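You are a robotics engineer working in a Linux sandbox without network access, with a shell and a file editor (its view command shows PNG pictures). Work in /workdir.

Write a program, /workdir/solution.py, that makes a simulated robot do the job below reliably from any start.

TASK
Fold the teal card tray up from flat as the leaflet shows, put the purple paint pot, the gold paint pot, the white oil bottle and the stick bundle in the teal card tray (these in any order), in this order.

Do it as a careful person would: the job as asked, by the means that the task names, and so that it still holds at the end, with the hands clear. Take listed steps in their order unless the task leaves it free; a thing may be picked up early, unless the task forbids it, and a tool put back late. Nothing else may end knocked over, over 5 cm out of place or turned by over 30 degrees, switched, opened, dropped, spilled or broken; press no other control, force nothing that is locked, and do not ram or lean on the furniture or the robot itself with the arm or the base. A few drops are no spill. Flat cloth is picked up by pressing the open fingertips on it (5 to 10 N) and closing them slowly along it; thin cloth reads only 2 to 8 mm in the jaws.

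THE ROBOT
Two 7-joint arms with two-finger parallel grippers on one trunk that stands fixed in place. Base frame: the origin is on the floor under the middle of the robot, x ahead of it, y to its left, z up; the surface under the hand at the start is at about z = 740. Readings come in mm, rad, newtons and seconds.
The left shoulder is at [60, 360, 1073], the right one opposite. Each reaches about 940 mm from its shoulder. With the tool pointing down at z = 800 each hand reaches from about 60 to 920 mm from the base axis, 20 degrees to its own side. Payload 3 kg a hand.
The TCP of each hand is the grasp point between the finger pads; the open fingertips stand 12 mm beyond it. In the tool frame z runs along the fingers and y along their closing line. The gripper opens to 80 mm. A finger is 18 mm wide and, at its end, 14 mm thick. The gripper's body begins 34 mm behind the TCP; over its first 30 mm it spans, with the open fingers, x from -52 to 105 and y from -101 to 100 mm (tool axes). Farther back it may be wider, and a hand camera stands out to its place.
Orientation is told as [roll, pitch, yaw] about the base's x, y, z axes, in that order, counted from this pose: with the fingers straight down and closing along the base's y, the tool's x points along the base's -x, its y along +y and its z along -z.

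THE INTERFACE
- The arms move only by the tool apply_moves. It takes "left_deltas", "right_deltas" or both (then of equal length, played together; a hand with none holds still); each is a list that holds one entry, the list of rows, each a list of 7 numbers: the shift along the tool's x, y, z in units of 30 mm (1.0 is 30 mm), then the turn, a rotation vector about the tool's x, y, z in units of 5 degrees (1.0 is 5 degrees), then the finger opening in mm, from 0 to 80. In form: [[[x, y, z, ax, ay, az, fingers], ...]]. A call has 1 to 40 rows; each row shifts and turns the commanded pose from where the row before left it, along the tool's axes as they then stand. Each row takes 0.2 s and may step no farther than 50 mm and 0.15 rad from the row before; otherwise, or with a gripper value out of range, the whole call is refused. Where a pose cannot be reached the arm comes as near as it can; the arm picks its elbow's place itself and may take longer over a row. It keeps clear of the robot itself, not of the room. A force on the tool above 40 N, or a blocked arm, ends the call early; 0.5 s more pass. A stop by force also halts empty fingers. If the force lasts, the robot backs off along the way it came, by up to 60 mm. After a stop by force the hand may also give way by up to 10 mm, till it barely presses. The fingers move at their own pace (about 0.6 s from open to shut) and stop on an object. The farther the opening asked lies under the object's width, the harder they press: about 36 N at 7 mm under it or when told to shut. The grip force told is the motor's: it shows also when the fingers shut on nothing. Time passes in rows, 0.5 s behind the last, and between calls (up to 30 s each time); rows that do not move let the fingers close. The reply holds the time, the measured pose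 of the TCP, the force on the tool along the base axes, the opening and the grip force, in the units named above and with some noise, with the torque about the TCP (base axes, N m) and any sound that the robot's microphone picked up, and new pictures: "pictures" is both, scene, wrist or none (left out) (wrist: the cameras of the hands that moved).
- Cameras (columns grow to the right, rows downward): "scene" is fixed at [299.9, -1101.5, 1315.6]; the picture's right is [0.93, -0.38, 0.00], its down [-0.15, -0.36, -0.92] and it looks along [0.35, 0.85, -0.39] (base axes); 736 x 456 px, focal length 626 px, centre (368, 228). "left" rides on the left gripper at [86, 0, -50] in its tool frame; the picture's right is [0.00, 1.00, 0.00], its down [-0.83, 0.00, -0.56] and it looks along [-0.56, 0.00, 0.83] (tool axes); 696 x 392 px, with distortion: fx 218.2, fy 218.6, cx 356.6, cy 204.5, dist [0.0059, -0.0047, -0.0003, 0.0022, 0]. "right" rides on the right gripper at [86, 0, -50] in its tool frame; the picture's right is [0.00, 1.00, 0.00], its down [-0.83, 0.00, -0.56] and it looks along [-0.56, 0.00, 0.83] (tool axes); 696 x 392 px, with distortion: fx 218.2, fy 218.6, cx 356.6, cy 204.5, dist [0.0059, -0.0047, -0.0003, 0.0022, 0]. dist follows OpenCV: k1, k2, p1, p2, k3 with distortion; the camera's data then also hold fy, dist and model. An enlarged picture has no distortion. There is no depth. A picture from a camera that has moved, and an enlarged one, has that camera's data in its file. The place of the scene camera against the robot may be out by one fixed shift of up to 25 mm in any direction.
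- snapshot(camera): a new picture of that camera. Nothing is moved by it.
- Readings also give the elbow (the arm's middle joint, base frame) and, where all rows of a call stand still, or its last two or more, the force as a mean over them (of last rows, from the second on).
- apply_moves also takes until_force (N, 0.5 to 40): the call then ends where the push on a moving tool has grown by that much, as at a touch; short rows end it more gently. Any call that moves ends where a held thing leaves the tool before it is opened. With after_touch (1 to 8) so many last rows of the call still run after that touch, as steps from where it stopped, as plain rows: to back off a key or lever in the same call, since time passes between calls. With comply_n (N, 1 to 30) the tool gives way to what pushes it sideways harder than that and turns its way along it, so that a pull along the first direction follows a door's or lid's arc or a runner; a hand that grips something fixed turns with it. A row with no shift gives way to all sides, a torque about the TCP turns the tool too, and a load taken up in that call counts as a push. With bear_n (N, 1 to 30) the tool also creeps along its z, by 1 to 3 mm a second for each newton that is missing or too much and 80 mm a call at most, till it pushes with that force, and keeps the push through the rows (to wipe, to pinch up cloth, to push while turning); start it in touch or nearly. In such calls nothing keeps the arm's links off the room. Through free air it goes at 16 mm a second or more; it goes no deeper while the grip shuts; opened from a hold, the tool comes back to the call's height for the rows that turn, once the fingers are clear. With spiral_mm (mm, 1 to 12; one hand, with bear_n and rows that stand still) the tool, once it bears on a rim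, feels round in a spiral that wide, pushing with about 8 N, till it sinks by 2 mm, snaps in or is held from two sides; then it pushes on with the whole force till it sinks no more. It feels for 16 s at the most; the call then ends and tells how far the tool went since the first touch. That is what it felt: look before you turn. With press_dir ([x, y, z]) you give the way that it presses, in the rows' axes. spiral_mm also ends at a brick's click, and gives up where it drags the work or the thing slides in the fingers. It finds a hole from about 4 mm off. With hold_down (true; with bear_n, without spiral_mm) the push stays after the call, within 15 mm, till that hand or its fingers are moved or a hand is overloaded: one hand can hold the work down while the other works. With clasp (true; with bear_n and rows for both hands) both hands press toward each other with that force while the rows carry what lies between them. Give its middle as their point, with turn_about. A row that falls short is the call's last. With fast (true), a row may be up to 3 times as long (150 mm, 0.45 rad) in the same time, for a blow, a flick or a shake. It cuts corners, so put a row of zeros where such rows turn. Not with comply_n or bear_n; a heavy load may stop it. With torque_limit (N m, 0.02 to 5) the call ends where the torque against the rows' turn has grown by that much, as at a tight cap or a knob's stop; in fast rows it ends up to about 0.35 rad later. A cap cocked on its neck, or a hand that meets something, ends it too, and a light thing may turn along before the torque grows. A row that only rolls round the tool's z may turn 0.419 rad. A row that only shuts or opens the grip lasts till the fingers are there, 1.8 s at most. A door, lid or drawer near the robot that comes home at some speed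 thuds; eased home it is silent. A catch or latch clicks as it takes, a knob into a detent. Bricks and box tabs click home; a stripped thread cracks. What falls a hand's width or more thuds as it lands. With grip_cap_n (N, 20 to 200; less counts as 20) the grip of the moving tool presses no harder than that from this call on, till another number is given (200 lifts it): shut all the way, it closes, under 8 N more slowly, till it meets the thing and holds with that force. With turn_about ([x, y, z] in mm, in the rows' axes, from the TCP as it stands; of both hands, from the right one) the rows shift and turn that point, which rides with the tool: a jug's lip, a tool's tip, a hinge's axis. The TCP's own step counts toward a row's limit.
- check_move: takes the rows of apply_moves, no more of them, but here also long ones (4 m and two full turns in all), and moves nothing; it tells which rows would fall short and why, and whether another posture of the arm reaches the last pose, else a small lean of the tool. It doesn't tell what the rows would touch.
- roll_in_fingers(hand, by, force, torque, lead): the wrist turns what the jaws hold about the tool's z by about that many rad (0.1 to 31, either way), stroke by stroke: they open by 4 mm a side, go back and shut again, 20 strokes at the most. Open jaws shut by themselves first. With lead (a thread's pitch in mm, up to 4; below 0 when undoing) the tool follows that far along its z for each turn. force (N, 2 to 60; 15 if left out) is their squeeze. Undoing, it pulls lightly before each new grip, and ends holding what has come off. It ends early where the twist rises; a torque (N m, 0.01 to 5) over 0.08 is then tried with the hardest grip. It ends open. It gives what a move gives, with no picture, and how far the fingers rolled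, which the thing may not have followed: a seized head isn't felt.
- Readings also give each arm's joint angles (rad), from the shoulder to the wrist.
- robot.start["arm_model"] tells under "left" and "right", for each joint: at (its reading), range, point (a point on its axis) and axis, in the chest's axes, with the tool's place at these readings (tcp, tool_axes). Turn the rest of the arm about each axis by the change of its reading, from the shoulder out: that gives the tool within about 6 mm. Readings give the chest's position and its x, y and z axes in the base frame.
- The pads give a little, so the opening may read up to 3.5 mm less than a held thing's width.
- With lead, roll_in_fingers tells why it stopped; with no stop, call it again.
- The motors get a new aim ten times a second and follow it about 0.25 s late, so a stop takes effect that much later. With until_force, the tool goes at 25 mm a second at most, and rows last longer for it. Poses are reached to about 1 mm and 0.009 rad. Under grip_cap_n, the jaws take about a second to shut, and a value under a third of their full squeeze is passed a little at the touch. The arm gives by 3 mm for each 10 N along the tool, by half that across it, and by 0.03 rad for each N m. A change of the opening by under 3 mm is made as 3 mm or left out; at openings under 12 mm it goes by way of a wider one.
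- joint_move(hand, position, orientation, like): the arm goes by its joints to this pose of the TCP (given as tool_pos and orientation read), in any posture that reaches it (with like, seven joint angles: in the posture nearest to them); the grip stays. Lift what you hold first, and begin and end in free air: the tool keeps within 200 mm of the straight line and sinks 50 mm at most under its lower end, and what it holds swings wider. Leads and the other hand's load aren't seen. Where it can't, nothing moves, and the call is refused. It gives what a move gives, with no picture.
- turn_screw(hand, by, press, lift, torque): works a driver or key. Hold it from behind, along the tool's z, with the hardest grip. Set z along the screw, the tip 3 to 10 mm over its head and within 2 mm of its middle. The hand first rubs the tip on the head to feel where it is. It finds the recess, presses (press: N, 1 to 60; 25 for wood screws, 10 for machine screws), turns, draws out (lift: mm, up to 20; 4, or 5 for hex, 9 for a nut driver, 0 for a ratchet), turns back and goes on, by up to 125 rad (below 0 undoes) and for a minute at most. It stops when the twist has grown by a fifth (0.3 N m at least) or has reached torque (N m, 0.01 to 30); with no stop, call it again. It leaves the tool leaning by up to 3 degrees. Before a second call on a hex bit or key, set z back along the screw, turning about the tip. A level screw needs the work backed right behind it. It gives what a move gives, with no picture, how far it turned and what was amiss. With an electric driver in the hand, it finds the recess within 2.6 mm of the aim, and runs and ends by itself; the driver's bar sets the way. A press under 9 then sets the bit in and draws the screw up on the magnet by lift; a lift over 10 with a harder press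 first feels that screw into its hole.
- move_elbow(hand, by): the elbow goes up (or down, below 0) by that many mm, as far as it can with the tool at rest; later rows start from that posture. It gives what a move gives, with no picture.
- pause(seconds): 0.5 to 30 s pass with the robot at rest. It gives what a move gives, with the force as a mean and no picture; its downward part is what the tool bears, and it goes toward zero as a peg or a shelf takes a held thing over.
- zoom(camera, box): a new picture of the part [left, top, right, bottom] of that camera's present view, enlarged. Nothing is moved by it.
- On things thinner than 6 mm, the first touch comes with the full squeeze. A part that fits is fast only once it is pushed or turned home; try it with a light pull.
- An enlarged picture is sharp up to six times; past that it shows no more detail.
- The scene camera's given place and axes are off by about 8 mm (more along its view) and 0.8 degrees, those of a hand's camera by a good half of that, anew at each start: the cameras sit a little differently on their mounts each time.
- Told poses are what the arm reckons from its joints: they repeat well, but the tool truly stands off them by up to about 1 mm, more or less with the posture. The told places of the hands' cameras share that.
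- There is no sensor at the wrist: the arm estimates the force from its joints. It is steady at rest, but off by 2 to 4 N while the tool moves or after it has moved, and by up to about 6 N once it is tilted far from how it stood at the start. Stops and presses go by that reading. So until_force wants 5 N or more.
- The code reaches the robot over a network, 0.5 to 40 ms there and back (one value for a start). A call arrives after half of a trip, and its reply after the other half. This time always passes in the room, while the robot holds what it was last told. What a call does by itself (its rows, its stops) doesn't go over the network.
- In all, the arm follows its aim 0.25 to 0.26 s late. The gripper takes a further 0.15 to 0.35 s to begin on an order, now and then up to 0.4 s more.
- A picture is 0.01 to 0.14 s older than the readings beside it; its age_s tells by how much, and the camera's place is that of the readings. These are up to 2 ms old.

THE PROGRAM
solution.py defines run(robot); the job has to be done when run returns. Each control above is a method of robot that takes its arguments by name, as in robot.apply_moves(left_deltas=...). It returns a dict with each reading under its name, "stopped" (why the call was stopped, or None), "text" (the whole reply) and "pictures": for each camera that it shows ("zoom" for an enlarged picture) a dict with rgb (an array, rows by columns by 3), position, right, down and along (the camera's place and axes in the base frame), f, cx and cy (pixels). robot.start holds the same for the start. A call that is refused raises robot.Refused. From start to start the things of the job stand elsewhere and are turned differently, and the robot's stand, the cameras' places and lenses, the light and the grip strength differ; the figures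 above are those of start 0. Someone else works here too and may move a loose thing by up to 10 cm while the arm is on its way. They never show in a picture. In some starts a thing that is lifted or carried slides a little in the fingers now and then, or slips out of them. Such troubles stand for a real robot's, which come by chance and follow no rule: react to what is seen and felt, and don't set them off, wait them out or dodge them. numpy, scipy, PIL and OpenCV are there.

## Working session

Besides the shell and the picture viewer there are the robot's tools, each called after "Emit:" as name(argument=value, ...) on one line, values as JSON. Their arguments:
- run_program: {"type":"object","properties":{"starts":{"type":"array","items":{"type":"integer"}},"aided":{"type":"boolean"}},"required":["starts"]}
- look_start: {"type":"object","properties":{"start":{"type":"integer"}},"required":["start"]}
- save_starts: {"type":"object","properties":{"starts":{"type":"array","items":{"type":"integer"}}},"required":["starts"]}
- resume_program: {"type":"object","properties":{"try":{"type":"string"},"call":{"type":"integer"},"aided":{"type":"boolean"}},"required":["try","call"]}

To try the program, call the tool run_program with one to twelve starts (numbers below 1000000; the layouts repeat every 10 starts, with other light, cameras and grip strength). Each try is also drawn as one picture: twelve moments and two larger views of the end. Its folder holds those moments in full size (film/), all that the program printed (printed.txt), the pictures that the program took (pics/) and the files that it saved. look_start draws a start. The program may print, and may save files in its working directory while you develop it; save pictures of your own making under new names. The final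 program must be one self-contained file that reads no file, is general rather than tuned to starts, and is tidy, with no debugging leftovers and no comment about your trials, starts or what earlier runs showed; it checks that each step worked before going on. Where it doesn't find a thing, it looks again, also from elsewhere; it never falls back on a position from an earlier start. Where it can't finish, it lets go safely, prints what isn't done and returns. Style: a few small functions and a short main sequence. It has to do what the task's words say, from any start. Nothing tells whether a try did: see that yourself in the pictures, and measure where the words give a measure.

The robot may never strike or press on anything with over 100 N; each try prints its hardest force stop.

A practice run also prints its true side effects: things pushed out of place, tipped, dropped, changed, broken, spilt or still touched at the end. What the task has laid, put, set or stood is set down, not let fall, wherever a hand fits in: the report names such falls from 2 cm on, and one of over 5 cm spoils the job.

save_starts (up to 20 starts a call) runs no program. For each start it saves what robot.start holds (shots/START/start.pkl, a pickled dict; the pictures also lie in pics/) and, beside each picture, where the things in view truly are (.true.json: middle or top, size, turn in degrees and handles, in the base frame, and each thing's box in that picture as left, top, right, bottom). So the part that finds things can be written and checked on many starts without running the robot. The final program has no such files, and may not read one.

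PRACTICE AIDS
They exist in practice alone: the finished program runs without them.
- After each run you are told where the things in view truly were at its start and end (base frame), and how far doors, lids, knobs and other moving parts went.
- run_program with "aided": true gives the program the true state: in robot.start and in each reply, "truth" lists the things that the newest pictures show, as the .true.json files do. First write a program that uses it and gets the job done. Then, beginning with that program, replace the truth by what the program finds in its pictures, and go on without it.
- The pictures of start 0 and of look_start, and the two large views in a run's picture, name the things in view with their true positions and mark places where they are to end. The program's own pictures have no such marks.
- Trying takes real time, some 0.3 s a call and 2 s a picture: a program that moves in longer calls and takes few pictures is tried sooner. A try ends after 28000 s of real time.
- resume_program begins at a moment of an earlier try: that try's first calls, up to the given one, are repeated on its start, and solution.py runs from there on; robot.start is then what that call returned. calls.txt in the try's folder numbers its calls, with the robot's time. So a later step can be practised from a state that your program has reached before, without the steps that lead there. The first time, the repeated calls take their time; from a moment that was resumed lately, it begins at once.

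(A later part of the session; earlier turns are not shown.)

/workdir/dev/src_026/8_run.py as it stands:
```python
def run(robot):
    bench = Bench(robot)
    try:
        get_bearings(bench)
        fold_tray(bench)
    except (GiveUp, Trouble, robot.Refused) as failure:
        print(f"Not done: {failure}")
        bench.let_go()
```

```bash
cd /workdir/dev; cat src/3_see.py src/4_items.py
```

```text
# ---------------------------------------------------------------- seeing

class View:
    """A hand camera's picture. `mount` corrects the camera's told place: a shift and a turn."""

    CLEAR_ROWS = 275  # the fingers fill the rows below

    def __init__(self, picture, mount):
        self.picture, self.mount = picture, mount
        rgb = picture["rgb"][:self.CLEAR_ROWS].astype(np.float32)
        light, spread = rgb.mean(2), np.ptp(rgb, axis=2)
        grey = rgb[(spread < 0.3 * light) & (light >= np.percentile(light, 60))]
        self.white = np.median(grey, 0) if len(grey) else np.full(3, 160.0)
        self.rgb = (rgb / self.white).astype(np.float32)

    def camera(self):
        axes = np.array([self.picture[k] for k in ("right", "down", "along")])
        turn = Rotation.from_rotvec(self.mount[3:], degrees=True).as_matrix()
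        return self.picture["position"] + self.mount[:3] @ axes, turn @ axes

    def project(self, points):
        p, (eye, axes) = self.picture, self.camera()
        local = (points - eye) @ axes.T
        x, y = (np.clip(local[..., i] / np.maximum(local[..., 2], 1), -2.2, 2.2) for i in (0, 1))
        k1, k2, p1, p2, k3 = p.get("dist", np.zeros(5))
        r = np.minimum(x * x + y * y, 3.6)
        x, y = x * k + 2 * p1 * x * y + p2 * (r + 2 * x * x), y * k + p1 * (r + 2 * y * y) + 2 * p2 * x * y
        return np.stack([x * p["f"] + p["cx"], y * p.get("fy", p["f"]) + p["cy"]], -1) - 0.5

    def plan(self, image, xs, ys, z):
        """The image as a map of the level z, with rows xs and columns ys; NaN where unseen."""
        grid = np.stack(np.broadcast_arrays(xs[:, None], ys[None, :], z), -1)
        return cv2.remap(image, self.project(grid).astype(np.float32), None, cv2.INTER_LINEAR,
                         borderValue=[np.nan] * 3)

    def tealness(self, window=1):
        """Measured against the darkest pixel of a window, it is linear across the card's edges."""
        cyan = self.rgb[..., 1:].mean(2)
        return (cyan - self.rgb[..., 0]) / (cv2.erode(cyan, np.ones((window, window))) + 0.06)


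def largest_patch(mask):
    _, labels, stats, _ = cv2.connectedComponentsWithStats(mask.astype(np.uint8))
    return labels == 1 + np.argmax(stats[1:, cv2.CC_STAT_AREA]) if len(stats) > 1 else mask


class Silhouette:
    """The card as one view shows it, to be compared with drawings of the model."""

    FINE = 3

    def __init__(self, view, closed=False):
        self.view, self.closed, teal = view, closed, view.tealness()
        rough, link = cv2.GaussianBlur(teal, None, 1.5) > 0.22, np.ones((19, 19) if closed else (7, 7))
        rough = cv2.morphologyEx(rough.astype(np.uint8), cv2.MORPH_OPEN, np.ones((3, 3)))
        patch = largest_patch(cv2.morphologyEx(rough, cv2.MORPH_CLOSE, link))
        if patch.sum() < 2000:
            raise Trouble("the tray is not in sight")
        soft = np.clip(view.tealness(5) / np.percentile(teal[patch], 35) * 1.4 - 0.2, 0, 1)
        soft *= cv2.dilate(patch.astype(np.uint8), np.ones((7, 7)))
        if closed:  # whatever stands in the tray or hangs over it leaves no hole
            hull = cv2.fillConvexPoly(np.zeros_like(soft), cv2.convexHull(cv2.findNonZero(patch.astype(np.uint8))), 1)
            soft = np.maximum(soft, cv2.erode(hull, np.ones((5, 5))))
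        x, y, w, h = cv2.boundingRect(patch.astype(np.uint8))
        self.corner = np.maximum([x - 40, y - 40], 0)
        self.seen = soft[self.corner[1]:y + h + 40, self.corner[0]:x + w + 40].astype(np.float32)
        self.patch = patch

    def draw(self, surfaces):
        height, width = self.seen.shape
        faces, edges = np.zeros((2, height * self.FINE, width * self.FINE), np.uint8)
        for canvas, polygons in zip((faces, edges), surfaces):
            if polygons:
                pixels = (self.view.project(np.vstack(polygons)) - self.corner + 0.5) * self.FINE - 0.5
                corners = np.int32(np.round(pixels * 16))
                for outline in np.split(corners, np.cumsum([len(p) for p in polygons])[:-1]):
                    cv2.fillConvexPoly(canvas, outline, 255, shift=4)
        if self.closed:
            edges &= ~cv2.erode(faces, np.ones((7 * self.FINE, 7 * self.FINE)))
        return cv2.resize(faces & ~edges, (width, height), interpolation=cv2.INTER_AREA) / np.float32(255)

    def mismatch(self, surfaces, blur):
        thin = int(blur)
        return cv2.GaussianBlur(self.draw(surfaces) - self.seen, None, blur)[::thin, ::thin].ravel() * thin

    def centre(self):
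        xs, ys = np.arange(400.0, 1000, 4), np.arange(-560.0, 560, 4)
        rows, columns = np.nonzero(self.view.plan(self.patch.astype(np.float32), xs, ys, TABLE + 10) > 0.5)
        if not len(rows):
            raise Trouble("the tray is not on the table")
        return np.array([xs[rows].mean(), ys[columns].mean()])


def mismatch(shapes, tray, blur):
    surfaces = tray.surfaces()
    return np.concatenate([shape.mismatch(surfaces, blur) for shape in shapes])


def misfit(shapes, tray, blur=2):
    """The share of the card's picture that the model does not explain."""
    return np.sum(mismatch(shapes, tray, blur) ** 2) / sum(shape.seen.sum() for shape in shapes)


def solve(residual, guess, step, spread, rounds):
    """Gauss-Newton. Each unknown is drawn to its guess within its spread; no spread fixes it."""
    x, free = guess.copy(), np.flatnonzero(spread)
    pull = 2 / spread[free] ** 2
    for _ in range(rounds):
        slopes = np.array([(residual(x + d) - residual(x - d)) / (2 * step[i])
                           for i, d in zip(free, np.diag(step)[free])])
        change = np.linalg.solve(slopes @ slopes.T + np.diag(pull), slopes @ residual(x) + pull * (x - guess)[free])
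        x[free] -= change
        if np.all(abs(change) < 0.15 * step[free]):
            break
    return x


def refine(shapes, tray, blur, loose=()):
    step, spread = np.r_[1, 1, 0.4, [2] * 10] * blur / 2, np.r_[99, 99, 99, [4 * (c in loose) for c in Tray.CREASES]]
    return Tray.of(solve(lambda x: mismatch(shapes, Tray.of(x), blur), tray.numbers(), step, spread, 8))


def variants(tray, crease):
    """The tray with this crease at every angle; an end flap also with every roll."""
    kind, _, s = crease
    if kind != "end":
        return [tray.folded({crease: angle}) for angle in range(0, 111, 6)]
    return [tray.folded({crease: end, ("roll", 0, s): roll}) for end in range(0, 91, 10) for roll in range(0, 181, 15)]


def best_of(shapes, trays, blur):
    return refine(shapes, min(trays, key=lambda tray: misfit(shapes, tray, blur)), blur)


def fit_place(shapes, expected):
    centre = np.mean([shape.centre() for shape in shapes], 0)
    tray = best_of(shapes, [expected] + [expected.moved(centre, yaw) for yaw in range(-90, 90, 10)], 8)
    return refine(shapes, tray, 3)


def fit_tray(shapes, expected, doubtful=()):
    """Fit the model to the silhouettes; a crease in doubt keeps its angle unless another is clearly better."""
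    tray = fit_place(shapes, expected)
    for creases in (doubtful, [c for c in Tray.CREASES if c[0] != "roll"]):
        for blur in (4, 2):
            for crease in creases:
                tray, other = refine(shapes, tray, blur), best_of(shapes, variants(tray, crease), blur)
                tray = other if misfit(shapes, other, blur) < 0.75 * misfit(shapes, tray, blur) else tray
        walls, rolls = Tray.CREASES[:2], [("roll", 0, s) for kind, _, s in creases if kind == "end"]
        tray = refine(shapes, tray, 1.2, [*walls, *creases, *rolls])
        if misfit(shapes, tray) < 0.012:
            break
    if misfit(shapes, tray) > 0.04:
        raise Trouble("the card does not look like the tray")
    return tray


def fit_mounts(shapes, tray, mounts):
    """Correct both cameras' mounts in place from several views of the flat blank."""
    def residual(x):
        mounts[:] = x[3:].reshape(mounts.shape)
        return mismatch(shapes, tray.moved(x[:2], x[2]), blur)

    x = np.r_[tray.centre, tray.yaw, np.zeros(12)]
    step, spread = np.r_[1, 1, 0.4, ([1] * 3 + [0.25] * 3) * 2], np.r_[99, 99, 99, ([4] * 3 + [0.5] * 3) * 2]
    for blur in (5, 1.5):
        x = solve(residual, x, step * blur / 2, spread, 8)
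    residual(x)
    return tray.moved(x[:2], x[2])


def table_edge(views, tray):
    """The x of the table's near edge as a line in y: where the bright top first ends."""
    xs, ys, found = np.arange(tray.centre[0], 400, -1), np.arange(-400.0, 401, 10), []
    for view in views:
        plan = view.plan(view.rgb, xs, ys, TABLE)
        light = cv2.blur(plan.mean(2), (1, 3))
        drop = np.nan_to_num((light[:-6] - light[6:]) / (light[:-6] + 0.05))
        plain = np.ptp(plan, axis=2)[:-6] < 0.2 * light[:-6]
        top = cv2.erode((plain & (light[:-6] > 0.45)).astype(np.uint8), np.ones((9, 1)), anchor=(0, 8))
        for column, y in enumerate(ys):
            for row in np.flatnonzero(top[:, column] * drop[:, column] > 0.25)[:1]:
                found.append((y, xs[row + np.argmax(drop[row:row + 5, column]) + 3]))
    if len(found) < 25:
        raise Trouble("the table's edge is not in sight")
    y, x = np.array(found).T
    lines = [np.polyfit(y[[i, j]], x[[i, j]], 1) for i in range(0, len(y), 3) for j in range(0, i, 3) if abs(y[i] - y[j]) > 150]
    on_line = max((abs(np.polyval(line, y) - x) < 3 for line in lines if abs(line[0]) < 0.3), key=np.sum)
    return np.polyfit(y[on_line], x[on_line], 1)


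def free_lane(views, tray, edge):
    """The y midway between whatever stands left and right of the blank near the table's edge."""
    xs, ys = np.arange(edge + 15, edge + 230, 3), np.arange(-480.0, 481, 3)
    taken = np.zeros(len(ys), bool)
    for view in views:
        red, _, blue = np.moveaxis(view.plan(view.rgb, xs, ys, TABLE + 9), 2, 0)
        warm = (red - blue > 0.25 * red).astype(np.uint8)
        taken |= cv2.morphologyEx(warm, cv2.MORPH_OPEN, np.ones((5, 4))).any(0)
    left = min(ys[taken & (ys > tray.centre[1] + 100)], default=300)
    right = max(ys[taken & (ys < tray.centre[1] - 100)], default=-300)
    return np.clip((left + right) / 2, -70, 70)


# ---------------------------------------------------------------- the things to put in

BOARD = 9.0


@dataclass(frozen=True)
class Item:
    name: str
    size: tuple       # length, width, height
    colour: Callable  # picks out the pixels of the item's mark: its band, lid or cap
    radius: float     # of a disc that the mark covers
    mark: tuple       # height of the mark over the item's foot, seen from above and from beside
    grip: float       # height of the TCP over the item's foot
    place: tuple      # in the tray: across, along

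    @property
    def long(self):
        return self.size[0] > self.size[1]


@dataclass
class Sighting:
    foot: np.ndarray
    yaw: float
    score: float


def purple(r, g, b):
    return (b - g > 0.14) & (r - g > 0.03) & (b > r)


def gold(r, g, b):
    return (r - b > 0.22) & (g - b > 0.12) & (r > 0.9 * g)


def magenta(r, g, b):
    return (r - g > 0.18) & (b - g > 0.03) & (r > b)


def black(r, g, b):
    return (np.maximum(g, b) < 0.33) & (r < 0.33) & (r > 0.65 * g)


def grey(r, g, b):
    return (np.ptp([r, g, b], axis=0) < 0.28 * g) & (g > 0.3)


ITEMS = [Item("stick bundle", (150, 18, 21), magenta, 8, (21, 15), 22, (7, 0)),
         Item("purple paint pot", (46, 46, 44), purple, 14, (44, 44), 36, (-31, -37)),
         Item("gold paint pot", (46, 46, 44), gold, 14, (44, 44), 36, (-31, 37)),
         Item("white oil bottle", (32, 32, 64), black, 6, (48, 47), 36, (38, 0))]


def likeness(plan, item):
    """The small patches in the mark's colour, and how well each place matches the mark in its rim."""
    def share(mask, inner, outer):
        span = np.hypot(*np.mgrid[-24:25, -24:25])
        ring = (span >= inner) & (span <= outer)
        return cv2.filter2D(mask.astype(np.float32), -1, ring / ring.sum())

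    colours, r = np.moveaxis(plan, 2, 0), item.radius
    mask = cv2.morphologyEx(item.colour(*colours).astype(np.uint8), cv2.MORPH_OPEN, np.ones((5, 5)))
    _, labels, stats, _ = cv2.connectedComponentsWithStats(mask)
    mask = (mask > 0) & (stats[:, 2:4].max(1) < (90 if item.long else 45))[labels]
    rim = 1 if item.long else 0.5 + 0.5 * share(grey(*colours), r + 3, r + 8)
    return mask, cv2.dilate(share(mask, 0, r) * rim, np.ones((7, 7)))


def meeting(eyes, points):
    """Where the sight lines from the eyes through the points come closest."""
    lines = [(point - eye) / np.linalg.norm(point - eye) for eye, point in zip(eyes, points)]
    off = [np.eye(3) - np.outer(line, line) for line in lines]
    return np.linalg.solve(sum(off), sum(m @ eye for m, eye in zip(off, eyes)))


def locate(views, item, middle, reach):
    """The item standing within reach of the middle, where both views show its mark; or None."""
    xs, ys = (np.arange(m - r, m + r) for m, r in zip(middle, np.broadcast_to(reach, 2)))
    level = TABLE + BOARD / 2 + item.mark[1]
    masks, scores = zip(*(likeness(view.plan(view.rgb, xs, ys, level), item) for view in views))
    score = np.min(scores, 0)
    row, column = np.unravel_index(np.argmax(score), score.shape)
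    if score[row, column] < 0.55:
        return None
    near = np.hypot(xs[:, None] - xs[row], ys - ys[column]) < (50 if item.long else 26)
    patches = [np.argwhere(largest_patch(mask & near)) + [xs[0], ys[0]] for mask in masks]
    eyes, marks = [view.camera()[0] for view in views], [np.r_[patch.mean(0), level] for patch in patches]
    height = meeting(eyes, marks)[2] - item.mark[1]
    if abs(height - TABLE - BOARD / 2) > 14:
        return None
    height = np.clip(height, TABLE, TABLE + BOARD)
    top = eyes[1] + (marks[1] - eyes[1]) * (height + item.mark[0] - eyes[1][2]) / (level - eyes[1][2])
    (xx, xy), (_, yy) = np.cov(patches[1].T)
    merit = score[row, column] - np.linalg.norm(top - eyes[1]) / 2000
    return Sighting(np.r_[top[:2], height], np.degrees(np.arctan2(2 * xy, xx - yy) / 2), merit)
```

```bash
cd /workdir/dev; cat src/5_arms.py src/6_job.py
```

```text
# ---------------------------------------------------------------- moving

DOWN = np.diag([-1.0, 1, -1])
FINGERTIP = np.array([[i * x, j * 14, z] for i in (-1, 1) for j in (-1, 1) for x, z in ((5, 12), (7.8, 10.8), (9, 8))])
ALONG, ACROSS = 0, -90  # twists of the hand: jaws closing along the tray, or across it with the camera outward
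OVERHAND = (0, 10, 20, 125, 15, 42, 3)  # joint angles with the elbow up and the fingers pointing down
UNDERHAND = (35, 15, 5, 145, -131, 56, 73)  # and with the fingers pointing forward


def tool(hand, yaw, twist, lean=0, pitch=0):
    """Tool axes over a tray turned by yaw. The hand leans to its own side and pitches forward."""
    s = SIDE[hand]
    return rot(UP, yaw) @ rot(Y, -pitch) @ rot(X, -s * lean) @ rot(UP, s * twist) @ DOWN


def touching(point, axes, push):
    """The TCP at which the shut fingertips, pushing that way, just touch the point."""
    corners = FINGERTIP @ axes.T
    depth = corners @ push
    lead = np.average(corners, 0, np.exp((depth - depth.max()) / 1.5))
    return point - lead - push * (depth.max() - lead @ push)


def tilt_and_twist(hand, axes):
    """Tool axes as three numbers in which a straight line keeps within the wrist's range."""
    tilt = Rotation.align_vectors([axes[:, 2]], [-UP])[0]
    flat, s = tilt.inv().as_matrix() @ axes @ DOWN, SIDE[hand]
    return np.r_[tilt.as_rotvec()[:2], s * ((s * np.arctan2(flat[1, 0], flat[0, 0]) + 4.1) % (2 * np.pi) - 4.1)]


def axes_of(numbers):
    return (Rotation.from_rotvec([*numbers[:2], 0]) * Rotation.from_rotvec(numbers[2] * UP)).as_matrix() @ DOWN


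class Arm:
    """One arm, moved through waypoints (TCP, tool axes, opening); None keeps what is."""

    def __init__(self, robot, hand):
        self.robot, self.hand, self.side, self.reply = robot, hand, SIDE[hand], robot.start
        self.opening, self.clicks = 80.0, 0
        self.settle()

    def read(self, name):
        return np.array(self.reply[f"{self.hand}_{name}"])

    def settle(self):
        self.position = self.read("tool_pos")
        self.axes = Rotation.from_euler("xyz", self.read("orientation")).as_matrix() @ DOWN

    def rows_to(self, step, position=None, axes=None, opening=None):
        shift = np.zeros(3) if position is None else position - self.position
        first, last = (tilt_and_twist(self.hand, m) for m in (self.axes, self.axes if axes is None else axes))
        count = max(1, int(np.ceil(max(np.linalg.norm(shift) / step, np.linalg.norm(last - first) / min(0.12, step / 60)))))
        self.opening = self.opening if opening is None else float(opening)
        for row in range(1, count + 1):
            following = axes_of(first + (last - first) * row / count)
            turn = Rotation.from_matrix(self.axes.T @ following).as_rotvec(degrees=True)
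            yield [*(self.axes.T @ shift / count / 30).tolist(), *(turn / 5).tolist(), self.opening]
            self.position, self.axes = self.position + shift / count, following

    def move(self, *waypoints, step=30, still=0, **options):
        """Returns whether an until_force touch ended the move; any other stop is Trouble."""
        rows = [row for waypoint in waypoints for row in self.rows_to(step, *waypoint)]
        rows += [[0.0] * 6 + [self.opening]] * still
        for first in range(0, len(rows), 40):
            self.reply = self.robot.apply_moves(**{f"{self.hand}_deltas": [rows[first:first + 40]]}, **options)
            self.clicks += sum(line.count("click") for line in self.reply["text"].splitlines() if "heard" in line)
            stopped, short = self.reply["stopped"], "out of reach" in self.reply["text"]
            if stopped or short:
                self.settle()
                if "until_force" in options and not short and "force" in stopped:
                    return True
                raise Trouble(f"the {self.hand} hand stopped: {stopped or 'out of reach'}")
        return False

    def swing(self, position, axes, posture, opening):
        """Travel by the joints, so that elbow and wrist arrive in a known posture."""
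        try:
            self.reply = self.robot.joint_move(
                hand=self.hand, position=position.tolist(), like=np.radians(posture).tolist(),
                orientation=Rotation.from_matrix(axes @ DOWN).as_euler("xyz").tolist())
            self.position, self.axes = position, axes
            if self.reply["stopped"]:
                self.settle()
                raise Trouble(f"the {self.hand} hand stopped: {self.reply['stopped']}")
        except self.robot.Refused:
            pass
        self.move((position, axes, opening), still=1)

    def shift(self, offset, **options):
        return self.move((self.position + offset,), **options)

    def jaws(self, opening):
        self.move((None, None, opening), still=4)
        return float(self.read("width"))

    def rise(self, height):
        if self.position[2] < TABLE + height:
            self.move((np.r_[self.position[:2], TABLE + height],))

    def come_down(self, position, axes, opening, last=45):
        """Travel clear of everything, then feel the last stretch down."""
        self.rise(140)
        self.move((np.r_[position[:2], max(TABLE + 140, position[2] + last)], axes, opening), (position + last * UP,))
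        if self.move((position,), step=5, still=1, until_force=10):
            raise Trouble(f"the {self.hand} hand met something on its way down")

    def withdraw(self):
        """Leave whatever the fingers hold or push."""
        self.jaws(min(80, float(self.read("width")) + 12))
        self.shift(-50 * self.axes[:, 2], step=10)
        self.rise(140)


# ---------------------------------------------------------------- the workbench

OVERHANG = 33  # from the table's edge to the tray's middle while it is folded


class Bench:
    """The two arms and what they know of the table."""

    def __init__(self, robot):
        self.robot = robot
        self.arms = {hand: Arm(robot, hand) for hand in SIDE}
        self.mounts = np.zeros((2, 6))
        self.tray = Tray([720, 0], 0)
        self.station = None  # where the tray is worked on, overhanging the table's edge
        self.loading, self.views = False, []

    def pair(self, y):
        """The arm on the side of y, and the other."""
        return (self.arms["left"], self.arms["right"])[::1 if y > 0 else -1]

    def view(self, arm):
        for _ in range(3):
            picture = self.robot.snapshot(camera=arm.hand)["pictures"][arm.hand]
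            if 50 < np.percentile(picture["rgb"].mean(2), 75) < 245:
                break
        return View(picture, self.mounts[list(SIDE).index(arm.hand)])

    def stand_by(self, arm, back=40, height=215):
        arm.rise(140)
        spot = np.r_[np.clip(self.tray.centre, [540, -120], [790, 120]), TABLE] + [-back, arm.side * 185, height]
        arm.swing(spot, tool(arm.hand, 0, ALONG, 15), OVERHAND, 80)

    def survey(self, *doubtful):
        """Clear the hands away and find the tray, from other places too if need be."""
        for back, height in ((40, 215), (70, 300), (-20, 330)):
            try:
                for arm in sorted(self.arms.values(), key=lambda arm: -arm.position[2]):
                    self.stand_by(arm, back, height)
                self.views = [self.view(arm) for arm in self.arms.values()]
                self.tray = fit_tray([Silhouette(view, self.loading) for view in self.views], self.tray, doubtful)
                return self.tray
            except Trouble as trouble:
                print(f"{trouble}; looking again")
        raise GiveUp("the tray cannot be made out")

    def attempt(self, what, done, act, doubtful=(), tries=4):
        """Act and look again until the tray shows that the step is done."""
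        for count in range(tries):
            if done():
                return
            try:
                act(count)
            except Trouble as trouble:
                print(f"{what}: {trouble}")
                self.let_go()
            self.survey(*doubtful)
        if not done():
            raise GiveUp(f"could not {what}")

    def let_go(self):
        for arm in sorted(self.arms.values(), key=lambda arm: abs(arm.read("gripper_force")) * (arm.read("width") > 1)):
            with contextlib.suppress(Trouble):
                if arm.position[2] < TABLE + 140:
                    arm.withdraw()

    def at(self, place, slack):
        return np.linalg.norm((self.tray.centre - place.centre) * [1, 0.4]) < slack and abs(self.tray.yaw - place.yaw) < slack / 2


def get_bearings(bench):
    """Calibrate the hand cameras on the flat blank and choose the station at the table's edge."""
    for _ in range(3):
        bench.survey()
        views = list(bench.views)
        for arm in bench.arms.values():
            for twist, along in ((-90, 110), (-170, 90)):
                spot = np.r_[np.minimum(bench.tray.centre, [740, 99]), TABLE] + [0, arm.side * along, 260]
                arm.move((spot, tool(arm.hand, 0, twist)), still=1)
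                views.append(bench.view(arm))
            bench.stand_by(arm)
        try:
            shapes = [Silhouette(view) for view in views]
            bench.tray = fit_mounts(shapes, Tray(bench.tray.centre, bench.tray.yaw), bench.mounts)
            if max(misfit([shape], bench.tray) for shape in shapes) > 0.02:
                raise Trouble("the views of the blank disagree")
            edge = table_edge(views, bench.tray)
        except Trouble as trouble:
            print(f"{trouble}; looking again")
            bench.mounts[:] = 0
            continue
        y = free_lane(views, bench.tray, edge[1])
        bench.station = Tray([np.polyval(edge, y) + OVERHANG, y], -np.degrees(np.arctan(edge[0])))
        return
    raise GiveUp("the blank and the table's edge cannot be made out")


# ---------------------------------------------------------------- moving the tray

def take_arm(bench, y):
    """The arm on the side of y, once the other is out of its way."""
    arm, other = bench.pair(y)
    other.rise(140)
    other.move((np.array([600, other.side * 350, TABLE + 230]), tool(other.hand, 0, ALONG)))
    return arm


def drag_blank(bench):
    """Slide the flat blank to the station under the open fingertips; it lags, so aim a little past."""
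    tray, goal = bench.tray, bench.station
    arm = take_arm(bench, tray.centre[1])
    past = np.clip(0.3 * (goal.centre - tray.centre), -6, 6)
    goal = Tray(goal.centre + past, goal.yaw + np.clip(0.9 * (goal.yaw - tray.yaw), -35, 35))
    arm.come_down(tray.at(0, 0, 21), tool(arm.hand, tray.yaw, ALONG), 80)
    arm.move((tray.at(0, 0, 10.5),), step=2, still=1)
    arm.move((goal.at(0, 0, 10.5), tool(arm.hand, goal.yaw, ALONG)), step=5, still=2)


def grip_wall(arm, tray, a, along, twist=ACROSS, lean=0):
    """Pinch a raised long wall from above."""
    arm.come_down(tray.at(a * (HALF_WIDTH + 1), along, 30), tool(arm.hand, tray.yaw, twist, lean), 36)
    if not 1.2 < arm.jaws(0) < 6:
        raise Trouble("the wall is not in the fingers")


def hold_wall(bench, arm, a, along, place):
    """Pinch a long wall, slide the tray to the place by it and keep it there."""
    grip_wall(arm, bench.tray, a, along)
    arm.move((place.at(a * HALF_WIDTH, along, 30), tool(arm.hand, place.yaw, ACROSS)), step=6, still=1)
    bench.tray = bench.tray.moved(place.centre, place.yaw)
    return bench.tray


def release(arm, opening=30):
    arm.jaws(opening)
    arm.rise(140)


def slide_tray(bench, place):
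    arm = take_arm(bench, bench.tray.centre[1])
    hold_wall(bench, arm, max((FAR, NEAR), key=lambda a: bench.tray.angles["wall", a, 0] > 60), 0, place)
    release(arm)


def turn_round(bench):
    """Carry the blank by its raised wall, just clear of the table, through half a turn."""
    tray, station = bench.tray, bench.station
    arm = take_arm(bench, -tray.yaw if abs(tray.yaw) > 15 else tray.centre[1])
    grip_wall(arm, tray, NEAR, 0, -ACROSS, 12)

    def carried(centre, yaw, lift):
        return Tray(centre, yaw).at(-HALF_WIDTH, 0, 30 + lift), tool(arm.hand, yaw, -ACROSS, 12, 0.7 * lift)

    pivot, end = station.centre + [55, 0], station.yaw - arm.side * 180
    try:
        arm.move(carried(tray.centre, tray.yaw, 4), step=10)
        arm.move(*[carried(pivot, yaw, 17) for yaw in np.linspace(tray.yaw, end, 19)], step=12)
    finally:
        turned = np.degrees(tilt_and_twist(arm.hand, arm.axes)[2]) - arm.side * 90
        bench.tray = tray.reversed().moved(station.centre, station.yaw) if abs(turned) > 90 else tray
    arm.move(carried(station.centre, end, 8), carried(station.centre, end, 0), step=6, still=1)
    release(arm)


# ---------------------------------------------------------------- folding

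DWELL = 10  # seconds for an over-bent crease to take its set


def push_wall(bench, deepest):
    """One hand pins the floor; a finger of the other sweeps the near wall up from below and over."""
    tray, start = bench.tray, bench.tray.angles["wall", NEAR, 0]
    pusher, holder = bench.pair(tray.centre[1])

    def behind_wall(angle, pitch=70):
        cos, sin = heading(angle)
        axes, push = tool(pusher.hand, tray.yaw, ACROSS, 0, np.clip(100 - angle, 0, pitch)), tray.axes @ [sin, 0, cos]
        point = tray.at(-HALF_WIDTH - 42 * cos, pusher.side * 80, CARD / 2 + 42 * sin)
        return touching(point - CARD / 2 * push, axes, push), axes, 0

    first, axes, _ = behind_wall(start - 20)
    outside = first - 26 * tray.axes @ X
    pusher.swing(np.r_[outside[:2], TABLE + 200] + [0, pusher.side * 40, 0], axes, UNDERHAND, 0)
    holder.come_down(tray.at(12, holder.side * 85, 21), tool(holder.hand, tray.yaw, ALONG, 0, -6), 80)
    holder.shift(-14 * UP, step=2, still=1)
    pusher.move((outside + 60 * UP,), (outside,), (first,))
    bench.tray = tray.folded({("wall", NEAR, 0): 84})
    pusher.move(*map(behind_wall, np.linspace(start - 15, deepest, 34)), step=6, still=1)
    bench.robot.pause(seconds=DWELL)
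    pusher.move(*[behind_wall(angle, 0) for angle in np.linspace(deepest, 65, 9)], step=10)
    pusher.shift([-10, 0, 110])
    holder.rise(140)


def push_ear(bench, a, s, deepest):
    """One hand holds the wall; the shut fingers of the other sweep its ear into the tray."""
    (pusher, holder), start = bench.pair(s), bench.tray.angles["ear", a, s]
    tray = hold_wall(bench, holder, a, -s * 70, bench.station)

    def behind_ear(angle):
        cos, sin = heading(angle)
        out, back = np.array([-a * sin, s * cos]), np.array([a * cos, s * sin])
        middle = [a * HALF_WIDTH, s * EAR_CREASE] + 33 * out + (14 * abs(cos) + 9 * abs(sin) + CARD / 2) * back
        return tray.at(*middle, 34), tool(pusher.hand, tray.yaw, ACROSS), 0

    pusher.come_down(*behind_ear(start - 25))
    bench.tray = tray.folded({("ear", a, s): 90})
    pusher.move(*map(behind_ear, np.linspace(start - 20, deepest, 18)), step=8, still=1)
    bench.robot.pause(seconds=DWELL)
    pusher.move(*map(behind_ear, np.linspace(deepest, 65, 9)), step=10)
    pusher.rise(140)
    release(holder)


def raise_end(bench, s):
    """A finger gets under the end flap where it overhangs the table's edge and sweeps it upright."""
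    (pusher, holder), start = bench.pair(s), bench.tray.angles["end", 0, s]
    tray, axes = bench.station, tool(pusher.hand, bench.station.yaw, ACROSS, 0, 70)
    pusher.swing(tray.at(-90, s * 150, 200), axes, UNDERHAND, 0)
    tray = hold_wall(bench, holder, NEAR, -s * 30, bench.station)

    def behind_flap(angle):
        cos, sin = heading(angle)
        push = tray.axes @ [0, -s * sin, cos]
        point = tray.at(0, s * (HALF_LENGTH + 40 * cos), CARD / 2 + 40 * sin)
        _, along, up = tray.local(touching(point - CARD / 2 * push, axes, push))
        return tray.at(-57, along, up), axes, 0

    first, front = behind_flap(start - 20)[0], -32 * tray.axes @ X
    pusher.move((first + front + 60 * UP,), (first + front,))
    if pusher.move((first,), step=5, until_force=10):
        raise Trouble("the finger met something on its way under the flap")
    bench.tray = tray.folded({("end", 0, s): 45})
    pusher.move(*map(behind_flap, np.linspace(start - 15, 90, 22)), step=6, still=1)
    bench.robot.pause(seconds=DWELL / 2)
    pusher.move(*map(behind_flap, np.linspace(90, 20, 8)), step=10)
    pusher.shift(front)
    pusher.move((tray.at(-90, s * 150, 200),))
    release(holder)


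def on_inner_wall(end, roll, reach):
    """(along, up) of the point on the inner wall's outer face that lies `reach` from its crease."""
    return ([HALF_LENGTH, CARD / 2] + OUTER * heading(end) + TOP * heading(end + roll / 2)
            + reach * heading(end + roll) + CARD / 2 * heading(end + roll - 90))


def roll_end(bench, s):
    """The open hand pushes the flap over the ears, straddles the end wall and pinches it shut."""
    worker, holder = bench.pair(s)
    end, roll = (bench.tray.angles[kind, 0, s] for kind in ("end", "roll"))
    tray = hold_wall(bench, holder, FAR, -s * 72, bench.station)
    axes, level = tool(worker.hand, tray.yaw, ALONG), max(92, roll)

    def over(k):
        now = end + (88 - end) * k, roll + (level - roll) * k
        along, up = on_inner_wall(*now, 36) if sum(now) > 90 else on_inner_wall(*now, 47.5) - [0, 11.5]
        return tray.at(0, s * (along + 44), up + 12), axes, 60

    def down(k):
        inside, up = on_inner_wall(88 + 2 * k, level + (160 - level) * k, 26 + 12 * min(1, 2 * k))
        outside = HALF_LENGTH + CARD / 2 + 28 * (1 - k) ** 2 + 1.5
        return tray.at(0, s * (inside + outside) / 2, up + 12), axes, outside - inside

    clear = heading(max(end + roll, 90) - 90)
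    worker.come_down(over(0)[0] + 14 * tray.axes @ [0, s * clear[0], clear[1]], axes, 60)
    bench.tray = tray.folded({("end", 0, s): 60, ("roll", 0, s): 100})
    worker.move(*map(over, np.linspace(0, 1, 24)), step=7)
    worker.move(*map(down, np.linspace(0, 1, 18)), step=3, still=2)
    if seat_tabs(worker, tray, s):
        bench.tray = tray.folded({("end", 0, s): 90, ("roll", 0, s): 180})
    release(holder)


def seat_tabs(arm, tray, s):
    """Pinch the end wall, rock the inner wall down till its tabs click, then press them home."""
    def pinch(height, lean=0):
        return tray.at(0, s * EAR_CREASE, height), tool(arm.hand, tray.yaw, ALONG, lean), 0

    arm.clicks = 0
    for _ in range(3):
        arm.move(pinch(34), step=1.5, still=5)
        if arm.read("width") < 12:
            break
        arm.jaws(24)
    for lean in (-11, -14, -14):
        if arm.clicks < 2 and arm.read("width") < 12:
            arm.move(pinch(29, lean), step=1.5, still=2)
            arm.move(pinch(31), step=2)
    arm.jaws(24)
    arm.rise(90)
    press = s * (HALF_LENGTH - 17.5)  # the outer finger then bears on the inner wall alone
    if arm.clicks:
        arm.move((tray.at(0, press, 76), None, 0), still=4)
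        arm.move((tray.at(0, press, 57.5),), step=2, still=8)
    arm.move((tray.at(0, press, 90),), (tray.at(0, s * 170, 140),))
    return arm.clicks > 0


def fold_tray(bench):
    def angle(*crease):
        return bench.tray.angles[crease]

    def fold_wall(count):
        if bench.at(bench.station, 11):
            push_wall(bench, 150)
        elif max(angle("wall", a, 0) for a in (NEAR, FAR)) > 60:
            slide_tray(bench, bench.station)
        else:
            drag_blank(bench)

    def close_end(s):
        (raise_end if angle("end", 0, s) < 25 else roll_end)(bench, s)

    near = [("wall", NEAR, 0)]
    bench.attempt("fold the first long wall up", lambda: angle("wall", NEAR, 0) > 72, fold_wall, near, 10)
    bench.attempt("turn the blank round", lambda: angle("wall", FAR, 0) > 60, lambda _: turn_round(bench), near + [("wall", FAR, 0)])
    bench.attempt("fold the second long wall up", lambda: angle("wall", NEAR, 0) > 72, fold_wall, near, 6)
    for s, a in itertools.product((1, -1), (NEAR, FAR)):
        bench.attempt("fold an ear in", lambda: angle("ear", a, s) > 75,
                      lambda count: push_ear(bench, a, s, 146 + 4 * count), [("ear", a, s)])
    for s in (1, -1):
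        bench.attempt("close an end wall", lambda: bench.tray.closed(s), lambda _: close_end(s), [("end", 0, s)], 6)
    inboard = Tray(bench.station.at(60, 0, 0), bench.station.yaw)
    bench.attempt("slide the tray onto the table", lambda: bench.at(inboard, 15), lambda _: slide_tray(bench, inboard))
```

```bash
cd /workdir/dev; cat src/7_load.py src/8_run.py; cat dbg.py; cat sm; cat pr
```

```text
# ---------------------------------------------------------------- loading

CARRY = 82  # height of a carried item's foot: over the walls and the other items


def two_views(bench, arm, position, axes):
    """A view from beside the position, toward the robot's middle, then one from the position itself."""
    views, inward = [], -np.copysign(1, axes[1, 1] * position[1]) * axes[:, 1]
    arm.rise(140)
    for aside in (80, 0):
        arm.move((position + aside * (inward + UP / 4), axes, 80), still=1)
        views.append(bench.view(arm))
    return views


def take_stock(bench):
    """Find the items in the tray and on both sides of it, looking from elsewhere while any is missing."""
    seen, edge = {}, bench.station.centre[0] - OVERHANG
    for back, y, height in ((0, 300, 220), (60, 230, 280), (-40, 320, 180)):
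        arm = take_arm(bench, bench.tray.centre[1])
        places = [(arm, bench.tray.at(60 - back / 2, arm.side * 40, height - 40))]
        places += [(arm, np.array([750 - back, arm.side * y, TABLE + height])) for arm in bench.pair(arm.side)]
        for arm, position in places:
            with contextlib.suppress(Trouble):
                views = two_views(bench, arm, position, tool(arm.hand, 0, ALONG))
                for item in ITEMS:
                    sighting = locate(views, item, [edge + 200, position[1] * 0.8], [210, 290])
                    if sighting and (item not in seen or sighting.score > seen[item].score):
                        seen[item] = sighting
        print('   seen', [(o.name[:4], bench.tray.local(s.foot) if in_tray(bench, s) else s.foot, round(float(s.score), 2)) for o, s in seen.items()])
        if len(seen) == len(ITEMS):
            break
    return seen


def in_tray(bench, sighting):
    return sighting is not None and np.all(abs(bench.tray.local(sighting.foot)[:2]) < [55, 85])


def choose_grasp(bench, arm, item, seen):
    """The plainest grasp (shift along the item, yaw, pitch) within reach and clear of everything else."""
    tops = [(seen[other].foot + other.size[2] * UP, other.size[1] / 2) for other in seen if other != item]
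    tops += [(bench.tray.at(a * 58, along, 57), 5) for a in (-1, 0, 1) for along in range(-96, 97, 32)]

    def room(grasp):
        shift, yaw, pitch = grasp
        (cos, sin), tcp = heading(yaw), seen[item].foot + np.r_[shift * heading(yaw), item.grip]
        reach = 800 + 3.5 * pitch * cos - np.hypot(*(tcp[:2] - [60, arm.side * 360]))
        gaps = [reach, 535 - abs(tcp[1]) - max(101 * abs(cos) + 35 * abs(sin), -105 * arm.side * sin, 70)]
        for top, radius in tops:
            x, y, z = (top - tcp) @ rot(UP, yaw)
            low, high, half = (-105, 52, 101) if z > 30 - 1.8 * pitch else (-9, 9, item.size[1] / 2 + 34)
            gaps.append(np.hypot(max(low - x, x - high, 0), max(abs(y) - half, 0)) - radius)
        return min(*gaps, 8)

    shifts = (0, -25, 25, -45, 45) if item.long else (0,)
    turns = (0, -180) if item.long else (0, -30, 30, -60, 60, -90, 90)
    yaws = item.long * seen[item].yaw + arm.side * np.array(turns)
    return max(((shift, yaw, pitch) for pitch in (0, 6, 12) for shift in shifts for yaw in yaws), key=room)


def close_in(bench, arm, item, seen):
    """Hover over the item and measure it, again and again till it stays put."""
    for _ in range(4):
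        foot, (shift, yaw, pitch) = seen[item].foot, choose_grasp(bench, arm, item, seen)
        hover = foot + np.r_[(min(shift, 0) - 10) * heading(yaw), 125]
        seen[item] = locate(two_views(bench, arm, hover, tool(arm.hand, yaw, ALONG, 0, pitch)), item, foot, 130)
        print('   close', item.name, seen[item] and (seen[item].foot, round(seen[item].yaw), round(float(seen[item].score), 2)), shift, round(yaw), pitch)
        if not seen[item]:
            break
        if np.linalg.norm(seen[item].foot - foot) < 15:
            return
    raise Trouble("it is no longer where it was seen")


def follow_tray(bench, arm):
    """Notice from above if the tray has been moved since the last survey."""
    with contextlib.suppress(Trouble):
        shapes = [Silhouette(bench.view(arm), closed=True)]
        now = fit_place(shapes, bench.tray)
        print('   watch', now.numbers()[:3], '%.3f %.3f' % (misfit(shapes, bench.tray), misfit(shapes, now)), arm.read('width'))
        if misfit(shapes, bench.tray) > 0.05 + 2 * misfit(shapes, now):
            bench.tray = now


def set_down(arm, item, position, axes):
    """Carry the item over its place, lower it till it stands there, and let go."""
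    arm.rise(CARRY + item.grip)
    arm.move((np.r_[position[:2], arm.position[2]], axes), step=20, still=1)
    if not arm.move((position + 16 * UP,), step=5, until_force=7):
        arm.move((position - 12 * UP,), step=1.5, still=1, until_force=7)
    print('   down', arm.position[2] - position[2], arm.read('ft_force'), arm.read('width'))
    if arm.position[2] > position[2] + 16:
        raise Trouble("something is in its place")
    arm.jaws(item.size[1] + 7)
    arm.shift(75 * UP, step=8)


def put_in(bench, item, seen):
    """Pick the item up and stand it in the tray; if that fails, put it back."""
    arm = take_arm(bench, seen[item].foot[1])
    close_in(bench, arm, item, seen)
    shift, yaw, pitch = choose_grasp(bench, arm, item, seen)

    def holding(foot, turn):
        return foot + rot(UP, turn) @ [shift, 0, item.grip], tool(arm.hand, turn, ALONG, 0, pitch)

    def in_place(height):
        return holding(bench.tray.at(*item.place, height), bench.tray.yaw + item.long * arm.side * ACROSS)

    tcp, axes = holding(seen[item].foot, yaw)
    arm.move((np.r_[tcp[:2], arm.position[2]], axes, item.size[1] + 24), still=2)
    if arm.move((tcp,), step=5, still=1, until_force=10):
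        raise Trouble("the hand met something on its way down")
    if abs(arm.jaws(0) - item.size[1]) > 6:
        raise Trouble("it is not in the fingers")
    try:
        arm.move((np.r_[tcp[:2], TABLE + CARRY + item.grip],), step=12)
        arm.move(in_place(CARRY), step=20, still=1)
        follow_tray(bench, arm)
        if arm.read("width") < 3:
            raise Trouble("it slipped out of the fingers")
        set_down(arm, item, *in_place(CARD))
    except Trouble:
        if arm.opening == 0 and arm.jaws(0) > 3 and arm.jaws(0) > item.size[1] - 6:
            set_down(arm, item, tcp, axes)
        raise


def load_tray(bench):
    bench.loading = True
    for count in itertools.count():
        seen = take_stock(bench)
        left_out = [item for item in ITEMS if not in_tray(bench, seen.get(item))]
        if not left_out:
            return
        item = next((item for item in left_out if item in seen), None)
        if not item or count == 12:
            raise GiveUp("still to be put in the tray: " + ", ".join(item.name for item in left_out))
        try:
            put_in(bench, item, seen)
        except Trouble as trouble:
            print(f"{item.name}: {trouble}")
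            bench.let_go()
        bench.survey()


def run(robot):
    bench = Bench(robot)
    try:
        get_bearings(bench)
        fold_tray(bench)
        load_tray(bench)
    except (GiveUp, Trouble, robot.Refused) as failure:
        print(f"Not done: {failure}")
        bench.let_go()
import pickle,inspect
JL=open('joints.txt','w')
np.set_printoptions(precision=1,suppress=True,linewidth=200)
_run=run; TR={}; LOG=[]; EL=[0,0]
class _R:
    def __init__(s,r): s.r=r; s.start=r.start; s.Refused=r.Refused; s.t=0
    def __getattr__(s,n):
        def f(**k):
            r=getattr(s.r,n)(**k); s.t=r.get('t',s.t)
            TR.update({t['name'].replace('teal card tray ',''):t for t in r.get('truth') or []})
            x=' | '.join(l for l in r['text'].split('\n') if 'heard' in l or 'out of reach' in l)
            if x or r.get('stopped'): print(f'   t{s.t:.0f}',str(r.get('stopped') or '').replace('the force on the tool changed by as much as was asked','touch').split('; the commanded')[0][:150],x[:200])
            EL[0]=max(EL[0],r.get('left_elbow',[0,0])[1]); EL[1]=min(EL[1],r.get('right_elbow',[0,0])[1])
            if n=='apply_moves' or n=='joint_move': JL.write('%.1f %s '%(s.t,inspect.stack()[2].function+'<'+inspect.stack()[3].function)+' '.join('%s %s %s %s'%(h[0],np.int32(r[h+'_tool_pos']),np.int32(np.degrees(r[h+'_joint angles'])),np.int32(r[h+'_elbow'])) for h in SIDE if h+'_deltas' in k or k.get('hand')==h)+'\n'); JL.flush()
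            return r
        return f
def _true():
    t=TR.get('teal card tray')
    if not t: return None
    T=Tray(t['centre'],t['yaw']%180-90); A={}
    for n,u in TR.items():
        if 'now' not in u: continue
        a,l,_=T.local(np.array(u['centre'])); a,l=int(np.sign(a)),int(np.sign(l))
        k=('ear',a,l) if 'ear' in n else ('end',0,l) if 'outer' in n else ('roll',0,l) if ('inner' in n or 'top' in n) else ('wall',a,0)
        A[k]=A.get(k,0)+u['now']
    return np.r_[T.numbers()[:3],[A.get(c,-99) for c in Tray.CREASES]]
def _truth(b):
    t=_true()
    return '' if t is None else 'err %s  true %s'%(b.tray.numbers()[:3]-t[:3],' '.join('%.0f'%v for v in t[3:]))
_survey=Bench.survey
def survey(b,*d):
    TR.clear(); e=b.tray.numbers(); T=_survey(b,*d)
    LOG.append(dict(pics=[v.picture for v in b.views],mounts=b.mounts.copy(),expected=e,doubtful=d,true=_true(),loading=b.loading,things=dict(TR)))
    print(f't{b.robot.t:.0f}',T.numbers()[:3],' '.join('%.0f'%v for v in T.numbers()[3:]),'fit %.3f'%misfit([Silhouette(v,b.loading) for v in b.views],T),_truth(b),'el %.0f %.0f'%tuple(EL)); EL[:]=0,0; return T
Bench.survey=survey
_gb=get_bearings
def get_bearings(b):
    _gb(b); print('cal',b.mounts.ravel(),'station',b.station.numbers()[:3],_truth(b))
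_ci=close_in
def close_in(b,arm,item,seen):
    try: _ci(b,arm,item,seen)
    finally:
        t=TR.get(item.name)
        if t: print('   true',t['centre'],t['yaw'],t['tilt'],t['foot_top_z'])
def run(robot):
    try: _run(_R(robot))
    finally: pickle.dump(LOG,open('log.pkl','wb')); print('\n'*2600)
#!/bin/bash
# summary of the odd lines of the newest run
n=${1:-$(ls /workdir/runs | sort -n | tail -1 | cut -d_ -f1)}
for d in /workdir/runs/${n}_*; do echo "== $(basename $d)"; grep -v "^$" $d/printed.txt | sed "s/array//g" | grep -v "^t[0-9]\|  seen\|  close \|  true\|  watch\|  down\|touch $\|^cal" | cut -c1-170; done
#!/bin/bash
d=$(ls -d /workdir/runs/* | sort -t/ -k4 -n | tail -1); [ -n "$1" ] && d=$(ls -d /workdir/runs/$1* | tail -1); grep -v "^$" $d/printed.txt | sed "s/array//g" | cut -c1-220
```

```bash
cd /workdir; ls runs | tail -20; dev/sm 037 | head -120; cat dev/p2.py; cat dev/p1.py
```

```text
036_start1006
036_start1007
036_start1008
037_start2010
037_start2021
037_start2032
037_start2043
037_start2054
037_start2065
037_start2076
037_start2087
037_start2098
037_start2109
037_start2115
037_start223
038_start223
039_start223
040_start223
041_start223
042_start223
== 037_start2010
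   t468  heard: click, click
   t576  heard: click, click
== 037_start2021
   t464 stopped in row 29 (left hand): the held thing left the tool 
close an end wall: the left hand stopped: stopped in row 29 (left hand): the held thing left the tool; the commanded pose is now the measured one
   t505 stopped in row 29 (left hand): the held thing left the tool 
close an end wall: the left hand stopped: stopped in row 29 (left hand): the held thing left the tool; the commanded pose is now the measured one
   t552  heard: click, click
   t563 stopped in row 5 (left hand): the force on the tool passed its limit at 51 N (the readings are from after the stop) 
close an end wall: the left hand stopped: stopped in row 5 (left hand): the force on the tool passed its limit at 51 N (the readings are from after the stop); the command
   t666  heard: click, click
== 037_start2032
   t461  heard: click, click
   t565  heard: click, click
== 037_start2043
   t470  heard: click, click
   t575  heard: click, click
== 037_start2054
   t474  heard: click, click
   t486 stopped in row 5 (left hand): the force on the tool passed its limit at 54 N (the readings are from after the stop) 
close an end wall: the left hand stopped: stopped in row 5 (left hand): the force on the tool passed its limit at 54 N (the readings are from after the stop); the command
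   t587  heard: click, click
   t741 stopped in row 3 (right hand): the force on the tool passed its limit at 40 N (the readings are from after the stop) 
the left hand stopped: stopped in row 3 (right hand): the force on the tool passed its limit at 40 N (the readings are from after the stop); the commanded pose is now the
== 037_start2065
   t466  heard: click, click
   t572  heard: click, click
   t728 stopped in row 2 (right hand): the force on the tool passed its limit at 40 N (the readings are from after the stop) 
the left hand stopped: stopped in row 2 (right hand): the force on the tool passed its limit at 40 N (the readings are from after the stop); the commanded pose is now the
== 037_start2076
   t465  heard: click, click
   t569  heard: click, click
== 037_start2087
   t470  heard: click, click
   t574  heard: click, click
   t808 stopped in row 6 (right hand): the held thing left the tool 
white oil bottle: the right hand stopped: stopped in row 6 (right hand): the held thing left the tool; the commanded pose is now the measured one
== 037_start2098
   t465  heard: click, click
   t572  heard: click, click
   t723 stopped in row 3 (right hand): the force on the tool passed its limit at 40 N (the readings are from after the stop) 
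the left hand stopped: stopped in row 3 (right hand): the force on the tool passed its limit at 40 N (the readings are from after the stop); the commanded pose is now the
== 037_start2109
   t466  heard: click, click
   t569  heard: click, click
== 037_start2115
   t473  heard: click, click
   t578  heard: click, click
purple paint pot: it is not in the fingers
   t851 stopped in row 4 (right hand): the held thing left the tool 
white oil bottle: the right hand stopped: stopped in row 4 (right hand): the held thing left the tool; the commanded pose is now the measured one
== 037_start223
   t475  heard: click, click
   t582  heard: click, click
   t819 stopped in row 7 (right hand): the held thing left the tool 
white oil bottle: the right hand stopped: stopped in row 7 (right hand): the held thing left the tool; the commanded pose is now the measured one
Not done: still to be put in the tray: white oil bottle
def run(robot):
    np.set_printoptions(precision=1,suppress=True,linewidth=200)
    b=Bench(robot); arm=b.arms['right']; arm.opening=56.
    def where():
        r=robot.snapshot(camera='right')
        t=[t for t in r['truth'] if 'bottle' in t['name']]
        return (np.array(t[0]['centre']),t[0].get('tilt',90)) if t else (None,None)
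    for i in range(75):
        G=(36,32,48)[i%3]
        c,tilt=where()
        if c is None or tilt>5 or abs(c[2]-781)>3: print('lost',c,tilt); break
        p=np.r_[c[:2],749.+G]; arm.move((np.r_[c[:2],830],None,56)); arm.move((p,),step=8,still=1); w=arm.jaws(0)
        try:
            arm.move((p+40*UP,),step=12)
            arm.move((np.r_[800,-353,p[2]+40],),(np.r_[700,-367,p[2]+40],),(np.r_[800,-353,p[2]+40],),(np.r_[720,-364,p[2]+40],),step=20,still=1)
            c,tilt=where(); d=c-arm.read('tool_pos')+[0,0,G-32]
            print(i,G,w,arm.read('width'),d,tilt,'SLIDE' if abs(d[2])>1.6 or tilt>2 else '')
            arm.move((np.r_[720,-364,p[2]-d[2]+.5],),step=6,still=1)
        except Trouble as e: print(i,G,'SLIP',str(e)[22:50],arm.read('tool_pos'))
        arm.jaws(56); arm.rise(120)
    print("\n"*2600)
def run(robot):
    np.set_printoptions(precision=1,suppress=True,linewidth=200)
    b=Bench(robot); arm=b.arms['left']; arm.opening=0.; tray=Tray([584,-31.5],0.6); s=1
    def show(tag):
        d={}
        for c in ('scene','left'):
            r=robot.snapshot(camera=c)
            d.update({t['name'][15:]:t["now"] for t in r.get('truth') or [] if 'now' in t and ('top' in t['name'] or 'inner' in t['name'] or 'outer' in t['name']) and t['now']>20})
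        print(tag,arm.read('tool_pos'),arm.read('ft_force'),d)
    show('before')
    for along,h,dw in ((80,60,0),(80,58,0),(78,58,0),(82,57,0)):
        arm.move((tray.at(0,along,76),),still=1)
        arm.move((tray.at(0,along,h),),step=2,still=8)
        if dw: robot.pause(seconds=dw)
        show(f'press {along} {h} {dw}')
        arm.move((tray.at(0,along,90),),still=3); show('  up')
    print("\n"*2500)
```

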